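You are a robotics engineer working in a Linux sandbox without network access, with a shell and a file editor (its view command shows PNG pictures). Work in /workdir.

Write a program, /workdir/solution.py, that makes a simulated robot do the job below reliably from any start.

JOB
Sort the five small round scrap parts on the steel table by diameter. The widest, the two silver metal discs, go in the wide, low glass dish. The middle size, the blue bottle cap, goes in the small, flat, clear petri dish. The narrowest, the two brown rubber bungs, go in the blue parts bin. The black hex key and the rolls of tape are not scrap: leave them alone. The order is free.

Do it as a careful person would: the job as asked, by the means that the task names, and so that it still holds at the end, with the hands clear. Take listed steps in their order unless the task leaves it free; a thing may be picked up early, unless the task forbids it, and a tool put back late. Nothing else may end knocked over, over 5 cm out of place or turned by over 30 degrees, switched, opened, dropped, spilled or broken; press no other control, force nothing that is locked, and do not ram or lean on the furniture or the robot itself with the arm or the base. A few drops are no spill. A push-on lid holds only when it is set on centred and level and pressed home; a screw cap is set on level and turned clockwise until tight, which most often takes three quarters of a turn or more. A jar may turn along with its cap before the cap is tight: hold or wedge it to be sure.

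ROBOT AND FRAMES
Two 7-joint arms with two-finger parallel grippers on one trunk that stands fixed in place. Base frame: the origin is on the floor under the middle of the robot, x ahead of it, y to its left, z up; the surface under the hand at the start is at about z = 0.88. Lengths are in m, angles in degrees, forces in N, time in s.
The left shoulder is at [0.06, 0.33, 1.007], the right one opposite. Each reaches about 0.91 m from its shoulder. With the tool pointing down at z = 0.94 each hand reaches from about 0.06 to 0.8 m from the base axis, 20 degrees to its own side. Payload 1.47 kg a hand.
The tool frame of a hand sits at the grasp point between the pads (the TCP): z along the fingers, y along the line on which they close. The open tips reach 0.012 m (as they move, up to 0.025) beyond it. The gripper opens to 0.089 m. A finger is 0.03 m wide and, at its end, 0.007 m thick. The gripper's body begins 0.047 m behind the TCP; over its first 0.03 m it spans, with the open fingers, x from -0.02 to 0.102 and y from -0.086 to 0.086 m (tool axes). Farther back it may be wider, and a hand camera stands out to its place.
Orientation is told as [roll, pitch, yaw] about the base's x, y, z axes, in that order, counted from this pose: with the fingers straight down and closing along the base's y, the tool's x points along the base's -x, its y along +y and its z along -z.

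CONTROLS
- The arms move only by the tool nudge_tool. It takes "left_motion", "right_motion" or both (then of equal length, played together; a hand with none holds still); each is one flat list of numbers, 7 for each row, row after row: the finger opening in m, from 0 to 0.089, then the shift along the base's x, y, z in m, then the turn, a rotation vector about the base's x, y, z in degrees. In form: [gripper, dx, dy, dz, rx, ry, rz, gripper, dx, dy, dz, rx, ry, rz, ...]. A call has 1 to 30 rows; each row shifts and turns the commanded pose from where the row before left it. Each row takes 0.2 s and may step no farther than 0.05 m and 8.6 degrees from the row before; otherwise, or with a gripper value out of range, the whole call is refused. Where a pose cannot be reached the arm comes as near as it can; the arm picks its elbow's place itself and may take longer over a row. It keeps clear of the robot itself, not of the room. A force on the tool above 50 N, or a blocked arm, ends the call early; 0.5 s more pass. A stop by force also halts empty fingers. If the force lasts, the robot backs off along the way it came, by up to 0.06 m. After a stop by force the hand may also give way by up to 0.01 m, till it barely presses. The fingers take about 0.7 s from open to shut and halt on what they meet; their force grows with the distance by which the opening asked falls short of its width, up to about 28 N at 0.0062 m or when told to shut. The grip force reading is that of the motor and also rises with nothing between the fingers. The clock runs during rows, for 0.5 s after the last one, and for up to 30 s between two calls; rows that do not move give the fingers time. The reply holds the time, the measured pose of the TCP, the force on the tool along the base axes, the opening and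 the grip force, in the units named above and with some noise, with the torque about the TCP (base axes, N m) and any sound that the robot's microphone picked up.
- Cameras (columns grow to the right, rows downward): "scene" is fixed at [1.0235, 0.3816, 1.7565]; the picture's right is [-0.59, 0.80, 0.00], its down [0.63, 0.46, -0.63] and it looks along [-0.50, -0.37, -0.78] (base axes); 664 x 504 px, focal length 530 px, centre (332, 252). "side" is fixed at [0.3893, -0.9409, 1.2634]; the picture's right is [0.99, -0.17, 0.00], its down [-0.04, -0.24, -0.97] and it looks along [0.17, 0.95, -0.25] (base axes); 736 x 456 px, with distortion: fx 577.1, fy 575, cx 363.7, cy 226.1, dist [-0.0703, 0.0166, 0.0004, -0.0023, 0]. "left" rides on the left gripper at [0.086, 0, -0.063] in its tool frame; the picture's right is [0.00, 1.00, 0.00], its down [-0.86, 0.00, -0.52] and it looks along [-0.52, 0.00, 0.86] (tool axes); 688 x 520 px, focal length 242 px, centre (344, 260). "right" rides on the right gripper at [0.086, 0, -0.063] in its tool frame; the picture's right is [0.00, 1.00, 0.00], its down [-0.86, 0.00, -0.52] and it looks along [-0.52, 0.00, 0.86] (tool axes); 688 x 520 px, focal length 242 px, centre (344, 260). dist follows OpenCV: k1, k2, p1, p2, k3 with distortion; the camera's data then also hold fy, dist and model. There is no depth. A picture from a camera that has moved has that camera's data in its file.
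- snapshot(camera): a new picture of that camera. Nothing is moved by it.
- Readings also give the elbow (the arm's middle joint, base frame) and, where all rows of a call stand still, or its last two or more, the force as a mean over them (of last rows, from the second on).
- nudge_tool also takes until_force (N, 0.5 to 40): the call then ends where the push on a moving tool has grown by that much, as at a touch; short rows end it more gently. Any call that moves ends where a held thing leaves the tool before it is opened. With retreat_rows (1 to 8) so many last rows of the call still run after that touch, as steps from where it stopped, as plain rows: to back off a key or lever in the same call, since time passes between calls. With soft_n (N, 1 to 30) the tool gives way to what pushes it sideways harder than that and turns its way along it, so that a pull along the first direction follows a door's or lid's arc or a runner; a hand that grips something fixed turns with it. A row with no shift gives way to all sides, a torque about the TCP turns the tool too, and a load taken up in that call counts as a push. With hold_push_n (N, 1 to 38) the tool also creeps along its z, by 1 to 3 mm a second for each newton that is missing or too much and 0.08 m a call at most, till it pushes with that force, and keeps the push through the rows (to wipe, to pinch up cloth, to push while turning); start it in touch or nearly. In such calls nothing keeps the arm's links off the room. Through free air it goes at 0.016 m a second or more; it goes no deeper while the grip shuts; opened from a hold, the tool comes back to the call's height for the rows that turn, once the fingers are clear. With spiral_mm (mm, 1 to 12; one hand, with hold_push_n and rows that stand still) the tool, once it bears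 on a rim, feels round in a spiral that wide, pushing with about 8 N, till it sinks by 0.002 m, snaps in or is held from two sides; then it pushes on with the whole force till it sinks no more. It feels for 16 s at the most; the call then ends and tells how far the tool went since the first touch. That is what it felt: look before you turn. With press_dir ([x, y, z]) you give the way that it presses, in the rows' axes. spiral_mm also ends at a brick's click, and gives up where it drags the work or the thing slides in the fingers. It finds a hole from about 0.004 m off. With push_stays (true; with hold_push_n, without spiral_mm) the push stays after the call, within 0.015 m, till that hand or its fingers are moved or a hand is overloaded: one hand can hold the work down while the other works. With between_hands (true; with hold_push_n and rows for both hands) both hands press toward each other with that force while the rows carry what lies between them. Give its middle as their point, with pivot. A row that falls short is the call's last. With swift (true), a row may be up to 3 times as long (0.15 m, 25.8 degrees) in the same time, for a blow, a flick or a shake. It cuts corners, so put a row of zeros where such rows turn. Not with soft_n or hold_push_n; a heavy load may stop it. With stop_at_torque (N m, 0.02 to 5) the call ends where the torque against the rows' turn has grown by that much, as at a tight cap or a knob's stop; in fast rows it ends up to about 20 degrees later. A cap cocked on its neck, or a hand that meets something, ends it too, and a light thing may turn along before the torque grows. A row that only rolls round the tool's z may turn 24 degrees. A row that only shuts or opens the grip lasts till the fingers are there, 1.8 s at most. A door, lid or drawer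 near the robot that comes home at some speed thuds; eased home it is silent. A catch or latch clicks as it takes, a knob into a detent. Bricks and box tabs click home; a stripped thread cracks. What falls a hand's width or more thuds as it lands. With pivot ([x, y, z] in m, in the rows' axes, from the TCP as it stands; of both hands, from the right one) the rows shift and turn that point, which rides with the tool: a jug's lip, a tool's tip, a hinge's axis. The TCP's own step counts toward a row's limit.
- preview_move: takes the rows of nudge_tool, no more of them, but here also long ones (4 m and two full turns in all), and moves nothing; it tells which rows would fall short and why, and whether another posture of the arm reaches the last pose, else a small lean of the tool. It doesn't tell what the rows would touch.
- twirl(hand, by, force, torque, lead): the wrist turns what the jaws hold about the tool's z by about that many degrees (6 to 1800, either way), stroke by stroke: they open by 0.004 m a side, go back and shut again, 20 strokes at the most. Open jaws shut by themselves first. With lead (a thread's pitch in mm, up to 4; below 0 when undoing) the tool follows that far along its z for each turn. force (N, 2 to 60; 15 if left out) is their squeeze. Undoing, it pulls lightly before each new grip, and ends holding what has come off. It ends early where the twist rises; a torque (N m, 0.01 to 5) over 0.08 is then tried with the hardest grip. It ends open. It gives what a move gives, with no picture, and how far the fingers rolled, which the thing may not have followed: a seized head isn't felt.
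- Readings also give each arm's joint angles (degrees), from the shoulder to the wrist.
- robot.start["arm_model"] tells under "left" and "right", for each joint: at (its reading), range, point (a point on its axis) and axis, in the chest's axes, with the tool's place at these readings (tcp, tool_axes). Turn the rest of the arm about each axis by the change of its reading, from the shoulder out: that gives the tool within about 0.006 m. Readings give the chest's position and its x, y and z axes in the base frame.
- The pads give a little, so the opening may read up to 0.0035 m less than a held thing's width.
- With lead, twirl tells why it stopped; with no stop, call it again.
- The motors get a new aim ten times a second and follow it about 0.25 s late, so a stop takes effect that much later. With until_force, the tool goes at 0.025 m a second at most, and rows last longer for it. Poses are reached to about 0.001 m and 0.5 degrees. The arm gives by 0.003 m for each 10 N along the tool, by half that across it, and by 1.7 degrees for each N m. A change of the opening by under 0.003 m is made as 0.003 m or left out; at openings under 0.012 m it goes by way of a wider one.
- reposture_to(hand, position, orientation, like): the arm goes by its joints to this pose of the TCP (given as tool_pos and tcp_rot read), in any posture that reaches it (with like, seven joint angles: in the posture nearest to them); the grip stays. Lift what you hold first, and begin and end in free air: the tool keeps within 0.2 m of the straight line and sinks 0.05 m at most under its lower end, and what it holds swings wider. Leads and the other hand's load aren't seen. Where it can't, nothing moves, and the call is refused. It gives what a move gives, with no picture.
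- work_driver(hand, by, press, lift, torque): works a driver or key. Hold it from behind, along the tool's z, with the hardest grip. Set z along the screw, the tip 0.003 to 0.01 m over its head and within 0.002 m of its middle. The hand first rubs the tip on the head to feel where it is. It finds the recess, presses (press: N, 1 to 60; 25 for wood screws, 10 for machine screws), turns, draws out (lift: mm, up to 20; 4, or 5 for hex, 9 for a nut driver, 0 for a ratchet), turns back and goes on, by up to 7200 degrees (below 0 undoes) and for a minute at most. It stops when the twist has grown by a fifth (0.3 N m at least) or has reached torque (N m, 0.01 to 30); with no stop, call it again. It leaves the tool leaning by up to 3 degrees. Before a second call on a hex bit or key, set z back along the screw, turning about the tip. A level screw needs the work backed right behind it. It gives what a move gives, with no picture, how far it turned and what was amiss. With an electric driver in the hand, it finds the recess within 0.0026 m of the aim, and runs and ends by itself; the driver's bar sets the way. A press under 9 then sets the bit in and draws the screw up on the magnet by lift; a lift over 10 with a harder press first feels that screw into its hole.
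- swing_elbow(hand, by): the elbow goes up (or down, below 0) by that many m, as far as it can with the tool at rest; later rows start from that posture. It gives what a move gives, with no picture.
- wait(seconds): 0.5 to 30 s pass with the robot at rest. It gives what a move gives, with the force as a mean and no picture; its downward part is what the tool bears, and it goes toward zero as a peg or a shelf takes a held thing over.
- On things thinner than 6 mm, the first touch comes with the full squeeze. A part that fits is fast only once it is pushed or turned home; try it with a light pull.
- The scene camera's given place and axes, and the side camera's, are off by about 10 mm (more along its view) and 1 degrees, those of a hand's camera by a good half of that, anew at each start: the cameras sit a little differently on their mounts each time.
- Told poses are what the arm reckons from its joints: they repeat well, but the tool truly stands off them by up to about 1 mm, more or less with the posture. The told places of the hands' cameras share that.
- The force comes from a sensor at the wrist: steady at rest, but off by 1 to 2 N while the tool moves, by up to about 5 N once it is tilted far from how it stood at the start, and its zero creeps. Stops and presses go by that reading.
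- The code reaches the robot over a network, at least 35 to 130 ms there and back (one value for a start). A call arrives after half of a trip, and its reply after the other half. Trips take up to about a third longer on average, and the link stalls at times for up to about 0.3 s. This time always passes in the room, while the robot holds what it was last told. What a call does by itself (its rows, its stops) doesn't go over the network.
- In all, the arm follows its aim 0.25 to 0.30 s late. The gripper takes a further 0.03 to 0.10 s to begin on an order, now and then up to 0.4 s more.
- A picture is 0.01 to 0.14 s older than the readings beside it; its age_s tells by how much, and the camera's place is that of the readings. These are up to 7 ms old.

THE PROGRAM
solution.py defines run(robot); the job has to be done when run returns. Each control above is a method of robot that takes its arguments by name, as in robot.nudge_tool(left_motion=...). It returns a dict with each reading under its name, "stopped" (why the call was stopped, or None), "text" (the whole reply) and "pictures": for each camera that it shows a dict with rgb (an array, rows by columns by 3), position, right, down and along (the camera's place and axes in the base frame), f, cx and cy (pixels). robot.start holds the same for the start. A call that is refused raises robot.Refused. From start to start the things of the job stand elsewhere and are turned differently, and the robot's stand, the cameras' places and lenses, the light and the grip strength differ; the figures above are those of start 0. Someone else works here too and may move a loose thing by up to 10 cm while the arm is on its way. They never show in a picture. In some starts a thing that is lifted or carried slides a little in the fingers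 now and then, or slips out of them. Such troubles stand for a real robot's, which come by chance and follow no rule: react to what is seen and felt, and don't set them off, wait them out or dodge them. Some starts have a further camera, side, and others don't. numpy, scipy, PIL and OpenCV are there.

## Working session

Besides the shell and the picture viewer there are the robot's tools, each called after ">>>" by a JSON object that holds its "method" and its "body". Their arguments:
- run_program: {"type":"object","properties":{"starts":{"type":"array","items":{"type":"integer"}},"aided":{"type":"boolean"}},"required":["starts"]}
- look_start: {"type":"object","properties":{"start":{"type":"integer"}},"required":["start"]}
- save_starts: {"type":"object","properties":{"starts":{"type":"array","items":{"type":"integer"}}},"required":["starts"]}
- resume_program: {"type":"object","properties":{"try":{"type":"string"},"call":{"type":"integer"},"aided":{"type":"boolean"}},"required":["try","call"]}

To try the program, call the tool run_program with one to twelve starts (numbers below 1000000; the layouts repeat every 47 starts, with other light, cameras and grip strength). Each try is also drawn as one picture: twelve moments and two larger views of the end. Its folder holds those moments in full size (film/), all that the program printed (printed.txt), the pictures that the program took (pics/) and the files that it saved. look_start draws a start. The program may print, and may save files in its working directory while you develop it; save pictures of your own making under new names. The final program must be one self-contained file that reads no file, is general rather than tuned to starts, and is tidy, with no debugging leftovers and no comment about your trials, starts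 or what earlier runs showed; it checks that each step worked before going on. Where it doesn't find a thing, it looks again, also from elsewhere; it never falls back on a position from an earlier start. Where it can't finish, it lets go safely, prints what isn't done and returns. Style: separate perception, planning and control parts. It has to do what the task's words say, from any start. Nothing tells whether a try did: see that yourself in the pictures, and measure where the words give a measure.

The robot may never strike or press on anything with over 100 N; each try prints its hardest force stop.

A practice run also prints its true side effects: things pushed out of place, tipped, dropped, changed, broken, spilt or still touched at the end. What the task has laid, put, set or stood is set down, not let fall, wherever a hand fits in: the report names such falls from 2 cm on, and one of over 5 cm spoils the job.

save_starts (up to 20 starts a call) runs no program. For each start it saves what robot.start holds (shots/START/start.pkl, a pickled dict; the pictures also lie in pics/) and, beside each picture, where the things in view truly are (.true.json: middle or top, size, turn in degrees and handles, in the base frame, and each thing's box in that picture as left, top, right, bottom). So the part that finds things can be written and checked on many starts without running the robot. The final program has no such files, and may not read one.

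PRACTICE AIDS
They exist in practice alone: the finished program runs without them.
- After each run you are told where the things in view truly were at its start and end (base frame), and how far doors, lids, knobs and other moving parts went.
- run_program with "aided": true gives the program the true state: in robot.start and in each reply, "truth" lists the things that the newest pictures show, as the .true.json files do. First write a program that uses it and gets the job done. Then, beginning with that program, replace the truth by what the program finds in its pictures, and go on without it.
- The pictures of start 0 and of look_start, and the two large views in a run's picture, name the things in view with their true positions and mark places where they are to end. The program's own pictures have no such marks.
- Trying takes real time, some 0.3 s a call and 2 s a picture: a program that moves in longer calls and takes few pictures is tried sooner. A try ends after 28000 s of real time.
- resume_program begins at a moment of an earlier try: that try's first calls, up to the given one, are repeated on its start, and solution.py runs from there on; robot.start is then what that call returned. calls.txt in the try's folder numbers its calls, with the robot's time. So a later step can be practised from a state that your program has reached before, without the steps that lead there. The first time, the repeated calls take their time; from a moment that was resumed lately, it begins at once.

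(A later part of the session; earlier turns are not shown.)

```bash
cd /workdir/dev; cat src/00_base.py; cat src/30_control.py
```

```text
"""Sorts five round scrap parts by diameter: discs to the glass dish, cap to the petri dish, bungs to the bin.

The program has three parts. Perception fits the known shapes to the pictures, keeps the cameras
calibrated and maps the clutter. Planning finds grasps, places and collision-free routes for the
whole arm. Control moves the hands, and checks every step by sight and by feel.

Lengths are in metres and angles in radians, except in the calls to the robot.
"""
import itertools
from collections import Counter, defaultdict
from dataclasses import dataclass, field, replace
from functools import partial

import cv2
import numpy as np
from scipy import ndimage
from scipy.spatial import Delaunay, cKDTree
from scipy.spatial.transform import Rotation

# ======================================================================================
# The job, and the shapes of the things and of the robot
# ======================================================================================

TABLE = 0.88
UP = np.array([0.0, 0.0, 1.0])
SIDES = ("left", "right")
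SHOULDER = (0.06, 0.33)   # the left one
DEG = np.pi / 180

HOME = {"disc": "dish", "cap": "petri", "bung": "bin"}
COUNT = {"bin": 1, "cap": 1, "bung": 2, "dish": 1, "disc": 2, "petri": 1}

# Round things as circles (radius, height above the foot), from the foot upward.
RINGS = {
    "bung": ((0.0195, 0.0), (0.0145, 0.031)),
    "cap": ((0.0235, 0.0), (0.0235, 0.026)),
    "disc": ((0.0275, 0.0), (0.0275, 0.003), (0.024, 0.006), (0.012, 0.006), (0.012, 0.020)),
    "petri": ((0.044, 0.0), (0.044, 0.014)),
    "dish": ((0.098, 0.0), (0.100, 0.085)),
}
# The angles from the vertical at which a part's axis can come to rest.
REST_TILTS = {"bung": (0.0, 99 * DEG, np.pi), "cap": (0.0, np.pi / 2), "disc": (0.0, 132 * DEG, np.pi)}
WALL = {"petri": 0.003, "dish": 0.005, "bin": 0.005}
FLOOR = 0.004   # of the containers
BIN_HALF = np.array([0.075, 0.1175])   # the low front is at the bin's own -y
BIN_HEIGHT, BIN_LIP, BIN_POST, BIN_LEDGE = 0.125, 0.065, 0.012, 0.014


def rotation_z(angle):
    return Rotation.from_rotvec(np.multiply.outer(angle, UP)).as_matrix()


def wrap(angle):
    return (angle + np.pi) % (2 * np.pi) - np.pi


def box_distance(points, centre, half):
    excess = np.array([np.abs(p - c) - h for p, c, h in zip(np.moveaxis(points, -1, 0), centre, half)])
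    return np.sqrt(np.sum(np.maximum(excess, 0) ** 2, axis=0)) + np.minimum(excess.max(0), 0)


def chain(a, b, radius, spacing):
    """Spheres (x, y, z, radius) along a line."""
    count = int(np.linalg.norm(np.subtract(b, a)) / spacing) + 2
    return [(*point, radius) for point in np.linspace(a, b, count)]


def carry_spheres(spheres, position, rotation):
    """Spheres given in a moving frame, at each of a batch of places of that frame."""
    centres = spheres[:, :3] @ np.swapaxes(rotation, -1, -2) + position[..., None, :]
    return np.concatenate([centres, np.broadcast_to(spheres[:, 3:], centres.shape[:-1] + (1,))], -1)


def from_robot(xy):
    """How far points lie from the line between the shoulders, seen from above."""
    return np.hypot(xy[..., 0] - SHOULDER[0], np.maximum(np.abs(xy[..., 1]) - SHOULDER[1], 0))


def height_of(kind):
    return BIN_HEIGHT if kind == "bin" else RINGS[kind][-1][1]


def radius_of(kind):
    return np.hypot(*BIN_HALF) if kind == "bin" else max(radius for radius, _ in RINGS[kind])


def depth_below_centre(kind, axis_z):
    """How far a round thing reaches below its centre when its axis has this vertical component."""
    across = np.sqrt(np.maximum(1 - np.square(axis_z), 0))
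    return np.max([r * across - (h - height_of(kind) / 2) * axis_z for r, h in RINGS[kind]], axis=0)


@dataclass(eq=False)
class Thing:
    """A part or a container. `tilt` is the angle of its axis from the vertical, toward `yaw`."""
    kind: str
    xy: np.ndarray
    yaw: float = 0.0
    tilt: float = 0.0
    floor: float = TABLE

    @property
    def axis(self):
        return rotation_z(self.yaw) @ [np.sin(self.tilt), 0.0, np.cos(self.tilt)]

    @property
    def centre(self):
        depth = BIN_HEIGHT / 2 if self.kind == "bin" else depth_below_centre(self.kind, np.cos(self.tilt))
        return np.array([*self.xy, self.floor + depth])

    def local(self, points):
        """Points in the frame of the thing's foot, turned by its yaw."""
        return (points - [*self.xy, self.floor]) @ rotation_z(self.yaw)

    def inset(self, xy):
        """How far points lie within a container's walls, seen from above (below zero: outside)."""
        offset = (xy - self.xy) @ rotation_z(self.yaw)[:2, :2]
        if self.kind == "bin":
            return -box_distance(offset, (0, 0), BIN_HALF) - WALL["bin"]
        return radius_of(self.kind) - np.linalg.norm(offset, axis=-1) - WALL[self.kind]

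    def footprint_distance(self, xy):
        """How far points lie outside the thing, seen from above."""
        if self.kind in WALL:
            return -self.inset(xy) - WALL[self.kind]
        return np.linalg.norm(xy - self.xy, axis=-1) - radius_of(self.kind)

    def near(self, other, shift, turn):
        return bool(np.linalg.norm(self.xy - other.xy) < shift and abs(wrap(self.yaw - other.yaw)) < turn)

    def resembles(self, other):
        return self.kind == other.kind and self.tilt == other.tilt and self.near(other, 0.006, 10 * DEG)

    def contents(self, things):
        return [thing for thing in things if thing.kind in HOME and self.inset(thing.xy) > 0]

    def distance(self, points):
        """Distance from points to a part's body or to a container's walls."""
        p, height = self.local(points), height_of(self.kind)
        if self.kind == "bin":
            (w, l), t = BIN_HALF, WALL["bin"] / 2
            p[..., 0] = np.abs(p[..., 0])
            walls = (((w - t, 0, 0), (t, l, height)),
                     ((0, l - t, 0), (w, t, height)),
                     ((0, t - l, 0), (w, t, BIN_LIP)),
                     ((w, t - l, 0), (BIN_POST, t, height)),
                     ((0, l - BIN_LEDGE / 2, height - 0.015), (w, BIN_LEDGE / 2, 0.008)))
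            return np.min([box_distance(p, centre, half) for centre, half in walls], axis=0)
        radial, radius = np.linalg.norm(p[..., :2], axis=-1), radius_of(self.kind)
        if self.kind in WALL:
            half = WALL[self.kind] / 2
            return box_distance(np.stack([radial, p[..., 2]], -1), (radius - half, 0), (half, height))
        if self.tilt:
            return np.linalg.norm(points - self.centre, axis=-1) - np.hypot(radius, height / 2)
        return box_distance(np.stack([radial, p[..., 2]], -1), (0, 0), (radius, height))

    def contains(self, points):
        """Which points lie well inside the body or the walls."""
        inside = (points[..., 2] < self.floor + height_of(self.kind)) & (self.footprint_distance(points[..., :2]) < 0)
        inside[inside] = self.distance(points[inside]) < -0.0012
        return inside


OPEN = 0.089
FINGER_HALF_WIDTH = 0.015
CAMERA_MOUNT = np.array([0.086, 0.0, -0.063])
CAMERA_ALONG = np.array([-0.52, 0.0, 0.854])


def finger_swing(gap):
    """Angle of the fingers' parallel links from the tool's axis."""
    return np.arcsin((0.0355 - (OPEN - gap) / 2) / 0.055)


def tip_reach(gap):
    """How far the fingertips stand beyond the TCP."""
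    return 0.055 * np.cos(finger_swing(gap)) - 0.030


def hand_spheres(gap):
    """The gripper with its camera as spheres in the tool frame."""
    tip, swing = tip_reach(gap), finger_swing(gap) + 27.4 * DEG
    spheres = [(0.093, 0, -0.084, 0.021), (0, 0, -0.082, 0.027), (0, 0, -0.108, 0.032), (0, 0, -0.135, 0.037),
               (0, 0, -0.165, 0.041), *chain((0.04, 0, -0.12), (0.072, 0, -0.098), 0.009, 0.02)]
    for s in (-1, 1):
        root = (0, s * (gap / 2 + 0.012), tip - 0.047)
        knuckle = (0, s * (0.035 + 0.047 * np.sin(swing)), -0.091 + 0.047 * np.cos(swing))
        for x, back in itertools.product((-0.0105, 0, 0.0105), (0.005, 0.014, 0.024, 0.034)):
            radius = 0.005 if back < 0.02 else 0.0065
            spheres.append((x, s * (gap / 2 + radius - 0.0005), tip - back, radius))
        spheres += [(x, *root[1:], 0.012) for x in (-0.005, 0.005)]
        spheres += chain(root, knuckle, 0.010, 0.02)[1:] + chain(knuckle, (0, s * 0.035, -0.091), 0.010, 0.02)[1:-1]
        spheres += [(0, s * 0.022, -0.082, 0.027), (0, s * 0.02, -0.108, 0.032), (0, s * 0.043, -0.17, 0.014)]
        spheres += [(-0.046, s * 0.007, z, 0.014) for z in (-0.094, -0.112)]
        for x in (-1, 1):
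            spheres += chain((x * 0.011, s * 0.039, -0.058), (x * 0.023, s * 0.034, -0.14), 0.013, 0.021)
            spheres.append((x * 0.011, s * 0.014, -0.058, 0.013))
    return np.array(spheres)


# The left arm's links as capsules (joint that moves it, ends, radius), from the shoulder with all
# joints at zero. The right arm is its mirror image.
LINKS = (
    (1, (0, 0, 0), (0, -0.075, 0), 0.050), (1, (0, -0.075, 0), (0, -0.07, 0.11), 0.047),
    (1, (0, -0.07, 0.11), (0, 0, 0.11), 0.047), (1, (0, 0, 0.11), (0, 0, 0.19), 0.045),
    (2, (0, 0, 0.19), (0.0525, -0.028, 0.293), 0.045), (2, (0.0525, -0.028, 0.293), (0.0525, 0.068, 0.293), 0.044),
    (3, (0.0525, 0.068, 0.293), (-0.025, 0.06, 0.408), 0.043), (3, (-0.025, 0.06, 0.408), (-0.025, 0, 0.408), 0.045),
    (3, (0.03, 0.05, 0.33), (-0.025, 0, 0.408), 0.040), (3, (-0.025, 0, 0.408), (-0.025, 0, 0.51), 0.043),
    (4, (-0.025, 0, 0.51), (-0.025, 0.048, 0.58), 0.039), (4, (-0.025, 0.048, 0.58), (-0.025, 0.05, 0.6355), 0.041),
    (4, (-0.025, 0, 0.51), (-0.025, 0.02, 0.6355), 0.038),
    (5, (-0.025, -0.022, 0.6355), (-0.101, -0.003, 0.615), 0.042),
    (5, (-0.025, -0.022, 0.6355), (-0.101, -0.003, 0.68), 0.041), (5, (-0.101, 0, 0.615), (-0.101, 0, 0.71), 0.041),
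)


# ======================================================================================
# Control
# ======================================================================================

TRAVEL_STEP, NEAR_STEP, SLIDE_STEP, TOUCH_STEP = 0.035, 0.015, 0.008, 0.0015   # shift per row
TURN_STEP, MAX_SWING_STEP = 7 * DEG, 42 * DEG
MAX_ROWS = 30
TOUCH_FORCE, SLIDE_FORCE = 5.0, 20.0
GENTLE_DROP = 0.02   # if a bung would have more than this under it when let go, the bin is drawn closer first
MAX_TRIES, MAX_SEARCHES, MAX_BIN_DRAWS, MAX_STEPS = 8, 3, 4, 70
MAST = np.array([*chain((0, 0, 0.75), (0, 0, 1.5), 0.03, 0.04), (0, 0, 1.55, 0.07)])


class Trouble(Exception):
    """A step did not work; the job goes on from a fresh look."""


class Refusal(Trouble):
    """The robot turned a call down, and nothing has moved."""


class Slip(Trouble):
    """A part has left the fingers, not far from where `part` stands."""

    def __init__(self, part):
        super().__init__(f"the {part.kind} slipped out of the fingers")
        self.part = part


class Hand:
    """The moves and the readings of one arm."""

    def __init__(self, robot, readings, side):
        self.robot, self.readings, self.side = robot, readings, side
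        self.arm = Arm(robot.start, side)
        self.opening = OPEN
        self.load = None
        self.way_out = None   # poses that lead back out of a tight spot
        self.bumps = []
        self.resting = False
        self.resting_body = self.body()   # where the arm is whenever the other one works

    @property
    def posture(self):
        return np.radians(self.readings[f"{self.side}_joint angles"])

    @property
    def gap(self):
        return self.readings[f"{self.side}_finger_gap"]

    @property
    def pose(self):
        turn = Rotation.from_euler("xyz", self.readings[f"{self.side}_tcp_rot"], degrees=True).as_matrix()
        return self.arm.pose(np.array(self.readings[f"{self.side}_tool_pos"]), turn * [-1, 1, -1], self.posture)

    def spheres(self, *gaps):
        """The hand and its load in the tool frame, with the fingers as they are and at further gaps."""
        shapes = [hand_spheres(np.clip(gap, 0, OPEN)) for gap in (self.gap, *gaps)]
        return np.unique(np.vstack(shapes + ([self.load.spheres()] if self.load else [])), axis=0)

    def body(self):
        """The whole arm as spheres in the base frame."""
        pose = self.pose
        return np.vstack([self.arm.links(self.posture[None])[0],
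                          carry_spheres(self.spheres(), pose[:3], self.arm.rotation(pose))])

    def call(self, control, **arguments):
        """Calls the robot, and tells why it stopped early if it did."""
        try:
            reply = control(**arguments)
        except self.robot.Refused as refusal:
            raise Refusal(f"the {self.side} arm refused: {refusal}") from None
        self.readings.update(reply)
        self.resting = False
        return reply["stopped"]

    def rows(self, start, end, step):
        for count in itertools.count(1 + int(abs(end[ROLL] - start[ROLL]) / (3 * TURN_STEP))):
            poses = np.linspace(start, end, count + 1)
            rotations = Rotation.from_matrix(self.arm.rotation(poses))
            shifts, turns = np.diff(poses[:, :3], axis=0), (rotations[1:] * rotations[:-1].inv()).as_rotvec()
            if np.linalg.norm(shifts[0]) <= step and np.linalg.norm(turns, axis=1).max() <= TURN_STEP:
                return np.column_stack([np.full(count, self.opening), shifts, np.degrees(turns)])

    def move(self, corners, step, **options):
        """Moves through poses without a halt, and tells why it stopped early if it did."""
        corners = [self.pose, *corners]
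        rows = np.vstack([self.rows(a, b, step) for a, b in zip(corners, corners[1:])])
        for batch in np.array_split(rows, 1 + (len(rows) - 1) // MAX_ROWS):
            stopped = self.call(self.robot.nudge_tool, **{f"{self.side}_motion": batch.ravel().tolist()}, **options)
            if stopped:
                return stopped
        return None

    def travel(self, corners, step=TRAVEL_STEP):
        """Goes from pose to pose through free air, and checks the arrival and the load at each."""
        for corner in corners:
            start = self.pose
            if path_progress(np.array([start, corner]))[-1] > 0.002:
                stopped = self.move([corner], step)
                self.check_load()
                if stopped:
                    self.back_off(start)
                if stopped or np.linalg.norm(self.pose[:3] - corner[:3]) > 0.015:
                    raise Trouble(f"the {self.side} arm didn't arrive: {stopped or 'out of reach'}")

    def back_off(self, start):
        """Notes where the arm ran into something, and goes back a little the way it came."""
        self.bumps.append(self.arm.links(self.posture[None])[0])
        share = min(0.12 / path_progress(np.array([start, self.pose]))[-1], 1)
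        self.move([self.pose + share * (start - self.pose)], NEAR_STEP)

    def swing(self, postures):
        """Swings the elbow by the joints, in steps that leave the tool at rest, and tells whether it got there."""
        for q, position, axes in zip(postures, *self.arm.tool(postures)[:2]):
< truncated lines 331-439 >
... it was")
        return True

    def find(self, kind):
        self.search([kind])
        if self.world.missing([kind]):
            raise Trouble(f"the {kind} can't be seen")
        return self.world.of_kind(kind)[0]

    # ---- getting about

    def planner(self, hand, *ignored):
        others = np.vstack([MAST] + [other.resting_body for other in self.hands if other is not hand])
        room = Room(self.first_body, self.shoulders, self.world.area())
        self.world.clutter.shrink(min(len(self.snags) // 2, 2))
        obstacles = Obstacles(self.world.things, self.world.clutter, room, others, hand.bumps).without(*ignored)
        return Planner(hand.arm, obstacles, hand.pose, hand.posture, bool(hand.load), len(self.snags))

    def snag(self, hand, reason):
        """Notes a failed plan, so that the next one is drawn afresh, tighter, and rather for the other hand."""
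        self.snags.append(hand)
        return Trouble(reason)

    def drive(self, hand, goals, spheres, entry_cost=None):
        """Takes the hand to the hover of one of the goals and returns that goal, or None if there is no way."""
        for may_swing in (True, False, True, False):
            route = self.planner(hand).route(goals, spheres, entry_cost, may_swing)
            if route and hand.follow(route):
                return route.goal
            if may_swing and not route:
                break
        return None

    def rest(self, hand):
        if not hand.resting:
            if not self.drive(hand, self.planner(hand).rests(self.world.middle(), hand.spheres()), hand.spheres()):
                raise self.snag(hand, f"the {hand.side} arm has no free way up")
            hand.resting, hand.resting_body = True, hand.body()

    def make_room(self, hand):
        for other in self.hands:
            if other is not hand:
                self.rest(other)

    def go_to_hover(self, hand, goals, *touched):
        """Takes the hand to the hover of one of the goals, from where it may touch the given things."""
        if goals:
            goals = [goal for goal in goals if goal.gap == goals[0].gap]
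            spheres = hand.spheres(goals[0].gap)
            entering = spheres if hand.load else hand_spheres(goals[0].gap)
            entry_cost = partial(self.planner(hand, *touched).approach_cost, spheres=entering)
            goal = self.drive(hand, goals, spheres, entry_cost)
            if goal:
                return goal, entering
        raise self.snag(hand, f"the {hand.side} arm has no free way there")

    def arrive(self, hand, thing, find_goals, *touched):
        """Takes the hand over a thing, and returns a goal that fits the thing as it is seen from there."""
        self.make_room(hand)
        verified = False
        for _ in range(5):
            before = replace(thing)
            goal, entering = self.go_to_hover(hand, find_goals(self.planner(hand, *touched)), *touched)
            if not hand.load:
                hand.grip(goal.gap)
            if thing not in self.look([hand.side]) and not verified:
                verified = self.verify(thing, hand)
                continue
            shift = thing.xy - before.xy
            turn = abs(wrap(thing.yaw - before.yaw)) if thing.kind == "bin" or thing.tilt else 0.0
            goal = goal.shifted(shift)
            if np.linalg.norm(hand.pose[:3] - goal.hover[:3]) < 0.015 and turn < 6 * DEG and thing.tilt == before.tilt:
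                if self.planner(hand, *touched).approach_cost(hand.posture[None], [goal], entering)[0] < BLOCKED:
                    return goal
        raise self.snag(hand, f"no steady way to the {thing.kind}")

    # ---- handling

    def take(self, hand, part, pitch):
        pitches = (pitch - 3 * DEG, pitch + 3 * DEG)
        goal = self.arrive(hand, part, lambda planner: planner.grasps(part, pitches) or planner.grasps(part), part)
        load = self.planner(hand).load(part, goal)
        self.world.touched.add(part.kind)
        if hand.enter(goal) > 0.006:
            raise Trouble(f"the fingers met something above the {part.kind}")
        hand.grip(0.0)
        if not 0.75 * load.width < hand.gap < 1.15 * load.width + 0.002:
            width = hand.gap
            hand.grip(min(max(goal.gap, width + 0.01), OPEN))
            raise Trouble(f"the fingers closed to {1000 * width:.0f} mm on the {part.kind}")
        hand.load = load
        self.world.forget(part)
        hand.withdraw()

    def set_down(self, hand, goal, floor):
        """Lowers the load till it touches, lets go, and looks whether it is there."""
        if hand.enter(goal, press=0.0 if goal.drop else 0.004) + goal.drop > max(goal.drop + 0.004, 0.015):
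            hand.withdraw()
            raise Trouble(f"the {hand.load.kind} met something on the way down")
        pose, load = hand.pose, hand.load
        part = Thing(load.kind, (pose[:3] + hand.arm.rotation(pose) @ load.centre)[:2], floor=floor)
        hand.load = None
        hand.grip(max(goal.gap, hand.gap + 0.008))
        self.world.expect(part)
        hand.withdraw()
        if part not in self.look([hand.side]) and part not in self.look_closely(part.xy, hand):
            raise Trouble(f"the {part.kind} doesn't show where it was set down")

    def put_home(self, hand, max_drop):
        """Carries the load to its container; if that fails it looks about and tries again."""
        def goals(planner):
            return [goal for goal in planner.places_in(hand.load, container) if goal.drop <= max_drop]

        for remaining in (2, 1, 0):
            container = self.find(HOME[hand.load.kind])
            try:
                return self.set_down(hand, self.arrive(hand, container, goals), TABLE + FLOOR)
            except Trouble:
                if not hand.load or not remaining:
                    raise

    def put_aside(self, hand, spot_cost=lambda xy: 0.0):
        """Sets the load down on free table."""
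        self.make_room(hand)
        for _ in range(3):
            goals = self.planner(hand).spots(hand.load, self.world.area(), spot_cost)
            goal, entering = self.go_to_hover(hand, goals)
            self.look([hand.side])
            if self.planner(hand).approach_cost(hand.posture[None], [goal], entering)[0] < BLOCKED:
                return self.set_down(hand, goal, TABLE)
        raise Trouble("no free spot on the table")

    def slide_bin(self, hand, box, shift, turn):
        """Pinches the bin's rim and slides it over the table, with what is in it."""
        def target():
            return replace(box, xy=box.xy + shift, yaw=box.yaw + turn)

        goal = self.arrive(hand, box, lambda planner: planner.bin_holds(box, target()))
        start, end, planner = replace(box), target(), self.planner(hand)
        if planner.slide_cost(box, end.xy[None], np.array([end.yaw]))[0] >= BLOCKED:
            raise Trouble("something is in the bin's way")
        if hand.enter(goal) > 0.008:
            raise Trouble("the fingers met the bin's rim")
        hand.grip(0.0)
        if hand.gap < 0.001:
            hand.grip(BIN_HOLD_GAP)
            raise Trouble("the fingers missed the bin's rim")
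        path = planner.slide_path(goal, start, end)
        hand.move(path[1:], SLIDE_STEP, until_force=SLIDE_FORCE)
        left = np.linalg.norm(hand.pose[:2] - path[-1, :2]) / (np.linalg.norm(path[0, :2] - path[-1, :2]) + 0.003)
        share = 1.0 if left < 0.05 else max(1 - left, 0.0)
        hand.way_out = planner.slid(hand.way_out, start, end, share)
        hand.grip(BIN_HOLD_GAP)
        self.world.expect_moved(box, share * shift, share * turn)
        self.bin_left = replace(box)
        hand.withdraw()
        self.look(self.cameras)

    # ---- deciding

    def reluctance(self, hand):
        return 0.7 * hand.resting + 2.0 * self.snags.count(hand)

    def best_transfer(self, part, container):
        """The best way for one hand to take a part to a container, or None."""
        options = []
        for hand in self.nearest_hands(container.xy):
            planner = self.planner(hand, part)
            if max(np.linalg.norm(hand.arm.shoulder[:2] - thing.xy) for thing in (part, container)) > 0.97:
                continue
            for pitches in (PITCHES, (18 * DEG, PITCHES[1]), (38 * DEG, PITCHES[1])):
                grasps = planner.grasps(part, pitches)
                if not grasps:
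                    break
                places = planner.places_in(planner.load(part, grasps[0]), container)
                if places:
                    cost = grasps[0].cost + places[0].cost + self.reluctance(hand)
                    options.append(Transfer(hand, grasps[0].final[PITCH], cost, places[0].drop))
                if places or part.kind == "bung":
                    break
            if options and options[-1].cost < 2.0:
                break
        return min(options, key=lambda option: option.cost, default=None)

    def hand_over(self, part, spot_cost):
        """Moves a part to a better spot on the table, with whichever hand can take it."""
        options = [(self.planner(hand, part).grasps(part), hand) for hand in self.hands]
        options = [(grasps[0], hand) for grasps, hand in options if grasps]
        if not options:
            self.verify(part)
            raise self.snag(None, f"no hand can get at the {part.kind}")
        grasp, hand = min(options, key=lambda option: option[0].cost + self.reluctance(option[1]))
        self.take(hand, part, grasp.final[PITCH])
        self.put_aside(hand, spot_cost)

    def slide_to_any(self, box, targets, reversible=False):
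        """Slides the bin to the first of the targets that a hand can manage, and tells whether there was one."""
        for target in targets:
            options = []
            for hand in self.hands:
                holds = self.planner(hand).bin_holds(box, target)
                if holds and (not reversible or self.planner(hand).supposing(box, target).bin_holds(target, box)):
                    options.append((holds[0].cost + self.reluctance(hand), hand))
            if options:
                hand = min(options, key=lambda option: option[0])[1]
                self.slide_bin(hand, box, target.xy - box.xy, wrap(target.yaw - box.yaw))
                return True
        return False

    def draw_bin_closer(self, box):
        """Slides the bin to where a hand gets down into it and no bung is hemmed in, and tells whether it did."""
        drawn = self.world.bin_displaced() and box.near(self.bin_left, 0.035, 15 * DEG)
        if drawn or self.bin_draws == MAX_BIN_DRAWS or len(self.snags) > MAX_TRIES // 2:
            return False
        self.bin_draws += 1
        bungs = [bung for bung in self.world.of_kind("bung") if not self.world.at_home(bung)]

        def leaves_room(target):
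            return all(any(self.planner(hand, bung).supposing(box, target).grasps(bung)
                           for hand in self.nearest_hands(bung.xy)) for bung in bungs)

        targets = self.planner(self.hands[0]).bin_places_in_reach(box, self.shoulders, bungs)
        return self.slide_to_any(box, filter(leaves_room, targets), reversible=True)

    def put_bin_back(self):
        box = self.find("bin")
        if not self.slide_to_any(box, self.planner(self.hands[0]).bin_places_near(box, self.world.bin_origin)):
            raise self.snag(None, "the bin can't be slid back")

    def sort(self, part):
        """Takes one step toward getting a part into its container."""
        container = self.find(HOME[part.kind])
        transfer = self.best_transfer(part, container)
        if part.kind == "bung" and (not transfer or transfer.drop > GENTLE_DROP) and self.draw_bin_closer(container):
            return
        if transfer:
            self.take(transfer.hand, part, transfer.pitch)
            self.put_home(transfer.hand, max(transfer.drop, GENTLE_DROP) + 0.015)
        else:
            hand = self.nearest_hands(container.xy)[0]
            grasps = self.planner(hand, part).grasps(part)
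            if grasps and grasps[0].cost < 1.5:
                self.verify(container)
                raise self.snag(None, f"there is no room for the {part.kind} in the {container.kind}")
            self.hand_over(part, lambda xy: 20 * np.maximum(np.linalg.norm(xy - hand.arm.shoulder[:2], axis=1) - 0.62, 0))

    def recover(self):
        """Frees the hands after a trouble and takes a fresh look."""
        for hand in self.hands:
            if not hand.load and hand.opening == 0:
                hand.grip(GRIPS["cap"][0])
            hand.withdraw()
            if not hand.resting:
                self.look([hand.side])
            if hand.load:
                self.put_aside(hand)
        self.survey()

    def survey(self):
        for hand in self.hands:
            self.rest(hand)
        self.look(self.cameras)

    def next_step(self, tries):
        """The next thing to do, as what it is about and an action, or None when nothing more can be done."""
        parts = [part for kind in ("cap", "disc", "bung") for part in self.world.of_kind(kind)]
        steps = [(part, partial(self.sort, part)) for part in parts if not self.world.at_home(part)]
        steps += [(kind, partial(self.search, [kind])) for kind in self.world.missing(COUNT) if tries[kind] < MAX_SEARCHES]
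        steps += [("tidying", self.put_bin_back)] * self.world.bin_displaced()
        steps = [step for step in steps if tries[step[0]] < MAX_TRIES]
        return min(steps, key=lambda step: tries[step[0]] // 2 + 2.5 * (step[0] == "tidying"), default=None)

    def work(self):
        self.look(self.cameras, self.robot.start["pictures"])
        action, tries, snags = self.survey, Counter(), defaultdict(list)
        for _ in range(MAX_STEPS):
            try:
                action()
            except Trouble as trouble:
                print(f"Trouble: {trouble}.")
                if isinstance(trouble, Slip):
                    self.world.forget(trouble.part)
                if action != self.recover:
                    action = self.recover
                    continue
            step = self.next_step(tries)
            if step:
                matter, action = step
                tries[matter] += 1
                self.snags = snags[matter]
            elif action in (self.survey, self.recover):
                break
            else:
                action = self.survey

    def report(self):
        undone = [f"a {part.kind} is not in the {HOME[part.kind]}" for kind in HOME for part in self.world.of_kind(kind)
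                  if not self.world.at_home(part)]
        undone += [f"a {kind} wasn't found" for kind in self.world.missing(COUNT)]
        undone += ["the bin is not back in its place"] * self.world.bin_displaced()
        print("Not done: " + "; ".join(undone) + "." if undone else "All five parts are sorted.")


def run(robot):
    sorter = Sorter(robot)
    sorter.work()
    sorter.report()
```

```bash
cd /workdir/dev; sed -n 115,230p src/30_control.py
```

```text
    def swing(self, postures):
        """Swings the elbow by the joints, in steps that leave the tool at rest, and tells whether it got there."""
        for q, position, axes in zip(postures, *self.arm.tool(postures)[:2]):
            if np.abs(self.posture - q).max() > MAX_SWING_STEP:
                return False
            orientation = Rotation.from_matrix(axes * [-1, 1, -1]).as_euler("xyz", degrees=True)
            try:
                stopped = self.call(self.robot.reposture_to, hand=self.side, position=position.tolist(),
                                    orientation=orientation.tolist(), like=np.degrees(q).tolist())
            except Refusal:
                return False
            self.check_load()
            if stopped:
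                self.bumps.append(self.arm.links(self.posture[None])[0])
                raise Trouble(f"the {self.side} elbow was stopped: {stopped}")
        return np.abs(self.posture - postures[-1]).max() < 10 * DEG

    def follow(self, route):
        """Goes along a route, and tells whether it got to the end. It halts if the elbow doesn't swing as planned."""
        self.travel(route.before)
        if len(route.swing) and not self.swing(route.swing[1::2]):
            return False
        self.travel(route.after)
        return True

    def grip(self, opening):
        if abs(opening - self.opening) > 0.002:
            self.opening = opening
            self.call(self.robot.nudge_tool, **{f"{self.side}_motion": [opening, 0, 0, 0, 0, 0, 0]})

    def check_load(self):
        if self.load and self.gap < 0.5 * min(self.load.width, GRIPS[self.load.kind][0]):
            part, self.load = Thing(self.load.kind, self.pose[:2]), None
            raise Slip(part)

    def enter(self, goal, press=0.0):
        """Goes down from a goal's hover, feeling for a touch, and tells how far above the goal it ends."""
        hover, above, final = goal.approach()
        self.way_out = np.array([above, hover])
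        near = final + 0.006 * np.eye(6)[Z] if press else final
        stopped = self.move([hover, above, near], NEAR_STEP, until_force=TOUCH_FORCE)
        if press and not stopped:
            self.move([final - press * np.eye(6)[Z]], TOUCH_STEP, until_force=TOUCH_FORCE)
        self.check_load()
        return self.pose[Z] - final[Z]

    def withdraw(self):
        """Goes back the way it entered, if it is still down there."""
        if self.way_out is not None:
            corners, self.way_out = self.way_out, None
            self.travel([corner for corner in corners if corner[Z] > self.pose[Z]], NEAR_STEP)


@dataclass
class Transfer:
    """Which hand is to carry a part, at what pitch it takes it, and how well that will go."""
    hand: Hand
    pitch: float
    cost: float
    drop: float


class Sorter:
    """Does the job part by part, with one arm at a time."""

    def __init__(self, robot):
        self.robot = robot
        readings = dict(robot.start)
        self.hands = [Hand(robot, readings, side) for side in SIDES]
        self.shoulders = np.array([hand.arm.shoulder for hand in self.hands])
        self.first_body = self.body()
        self.cameras = list(robot.start["pictures"])
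        self.world = World(robot.start["pictures"])
        self.snags = []   # the hands whose plans have failed over the matter in hand
        self.bin_draws = 0
        self.bin_left = None   # the bin as the last slide should have left it

    def body(self):
        return np.vstack([hand.body() for hand in self.hands])

    def nearest_hands(self, xy):
        return sorted(self.hands, key=lambda hand: np.linalg.norm(hand.arm.shoulder[:2] - xy))

    # ---- looking

    def look(self, cameras, pictures=None):
        """Takes pictures, and returns the things that they confirm."""
        pictures = pictures or {name: self.robot.snapshot(camera=name)["pictures"][name] for name in cameras}
        return self.world.observe(pictures, self.body(), [hand.load.kind for hand in self.hands if hand.load])

    def look_closely(self, xy, *hands):
        """Brings a hand's camera over a place, and returns the things that it confirms."""
        for hand in hands or [hand for hand in self.hands if hand.load] or self.nearest_hands(xy):
            self.make_room(hand)
            if self.drive(hand, self.planner(hand).views(xy, hand.spheres()), hand.spheres()):
                return self.look([hand.side])
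        return []

    def search(self, kinds):
        """Looks for missing things of these kinds, with all cameras and then closely, place by place."""
        if self.world.missing(kinds):
            self.look(self.cameras)
        for xy in self.world.places_to_search(kinds):
            if not self.world.missing(kinds):
                break
            self.look_closely(xy)

    def verify(self, thing, *hands):
        """Makes sure of a thing by a close look."""
        if thing not in self.look_closely(thing.xy, *hands):
            self.world.dismiss(thing)
            raise Trouble(f"the {thing.kind} isn't where it was")
        return True

    def find(self, kind):
        self.search([kind])
```

```bash
cd /workdir/dev; export OMP_NUM_THREADS=1 OPENBLAS_NUM_THREADS=1; (python fake.py q 0 4 > /tmp/f0 2>&1 & sleep 3; python fake.py q 32 23 > /tmp/f1 2>&1; wait); cat /tmp/f0 /tmp/f1
```

```text
0 cpu 27 t 161 clut 0.037 post 0.095 rack 0.003 bottle 0.239 falls [-3, -3, -2, -3, 4, 4, -3] bin 0.001 sw 4 sl 2 ha 0
4 cpu 29 t 155 clut 0.010 post 0.094 rack -0.006 bottle 0.263 falls [-3, -3, -2, -3, 3, 3, -3] bin 0.001 sw 2 sl 2 ha 0
32 cpu 28 t 155 clut 0.038 post 0.156 rack 0.051 bottle 0.381 falls [-3, -2, -3, -3, 4, 3, -3] bin 0.001 sw 4 sl 2 ha 0
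23 cpu 29 t 145 clut 0.038 post 0.092 rack 0.015 bottle 0.246 falls [-3, -2, -3, 33, -3, 5, -3] bin 0.001 sw 2 sl 2 ha 0
```

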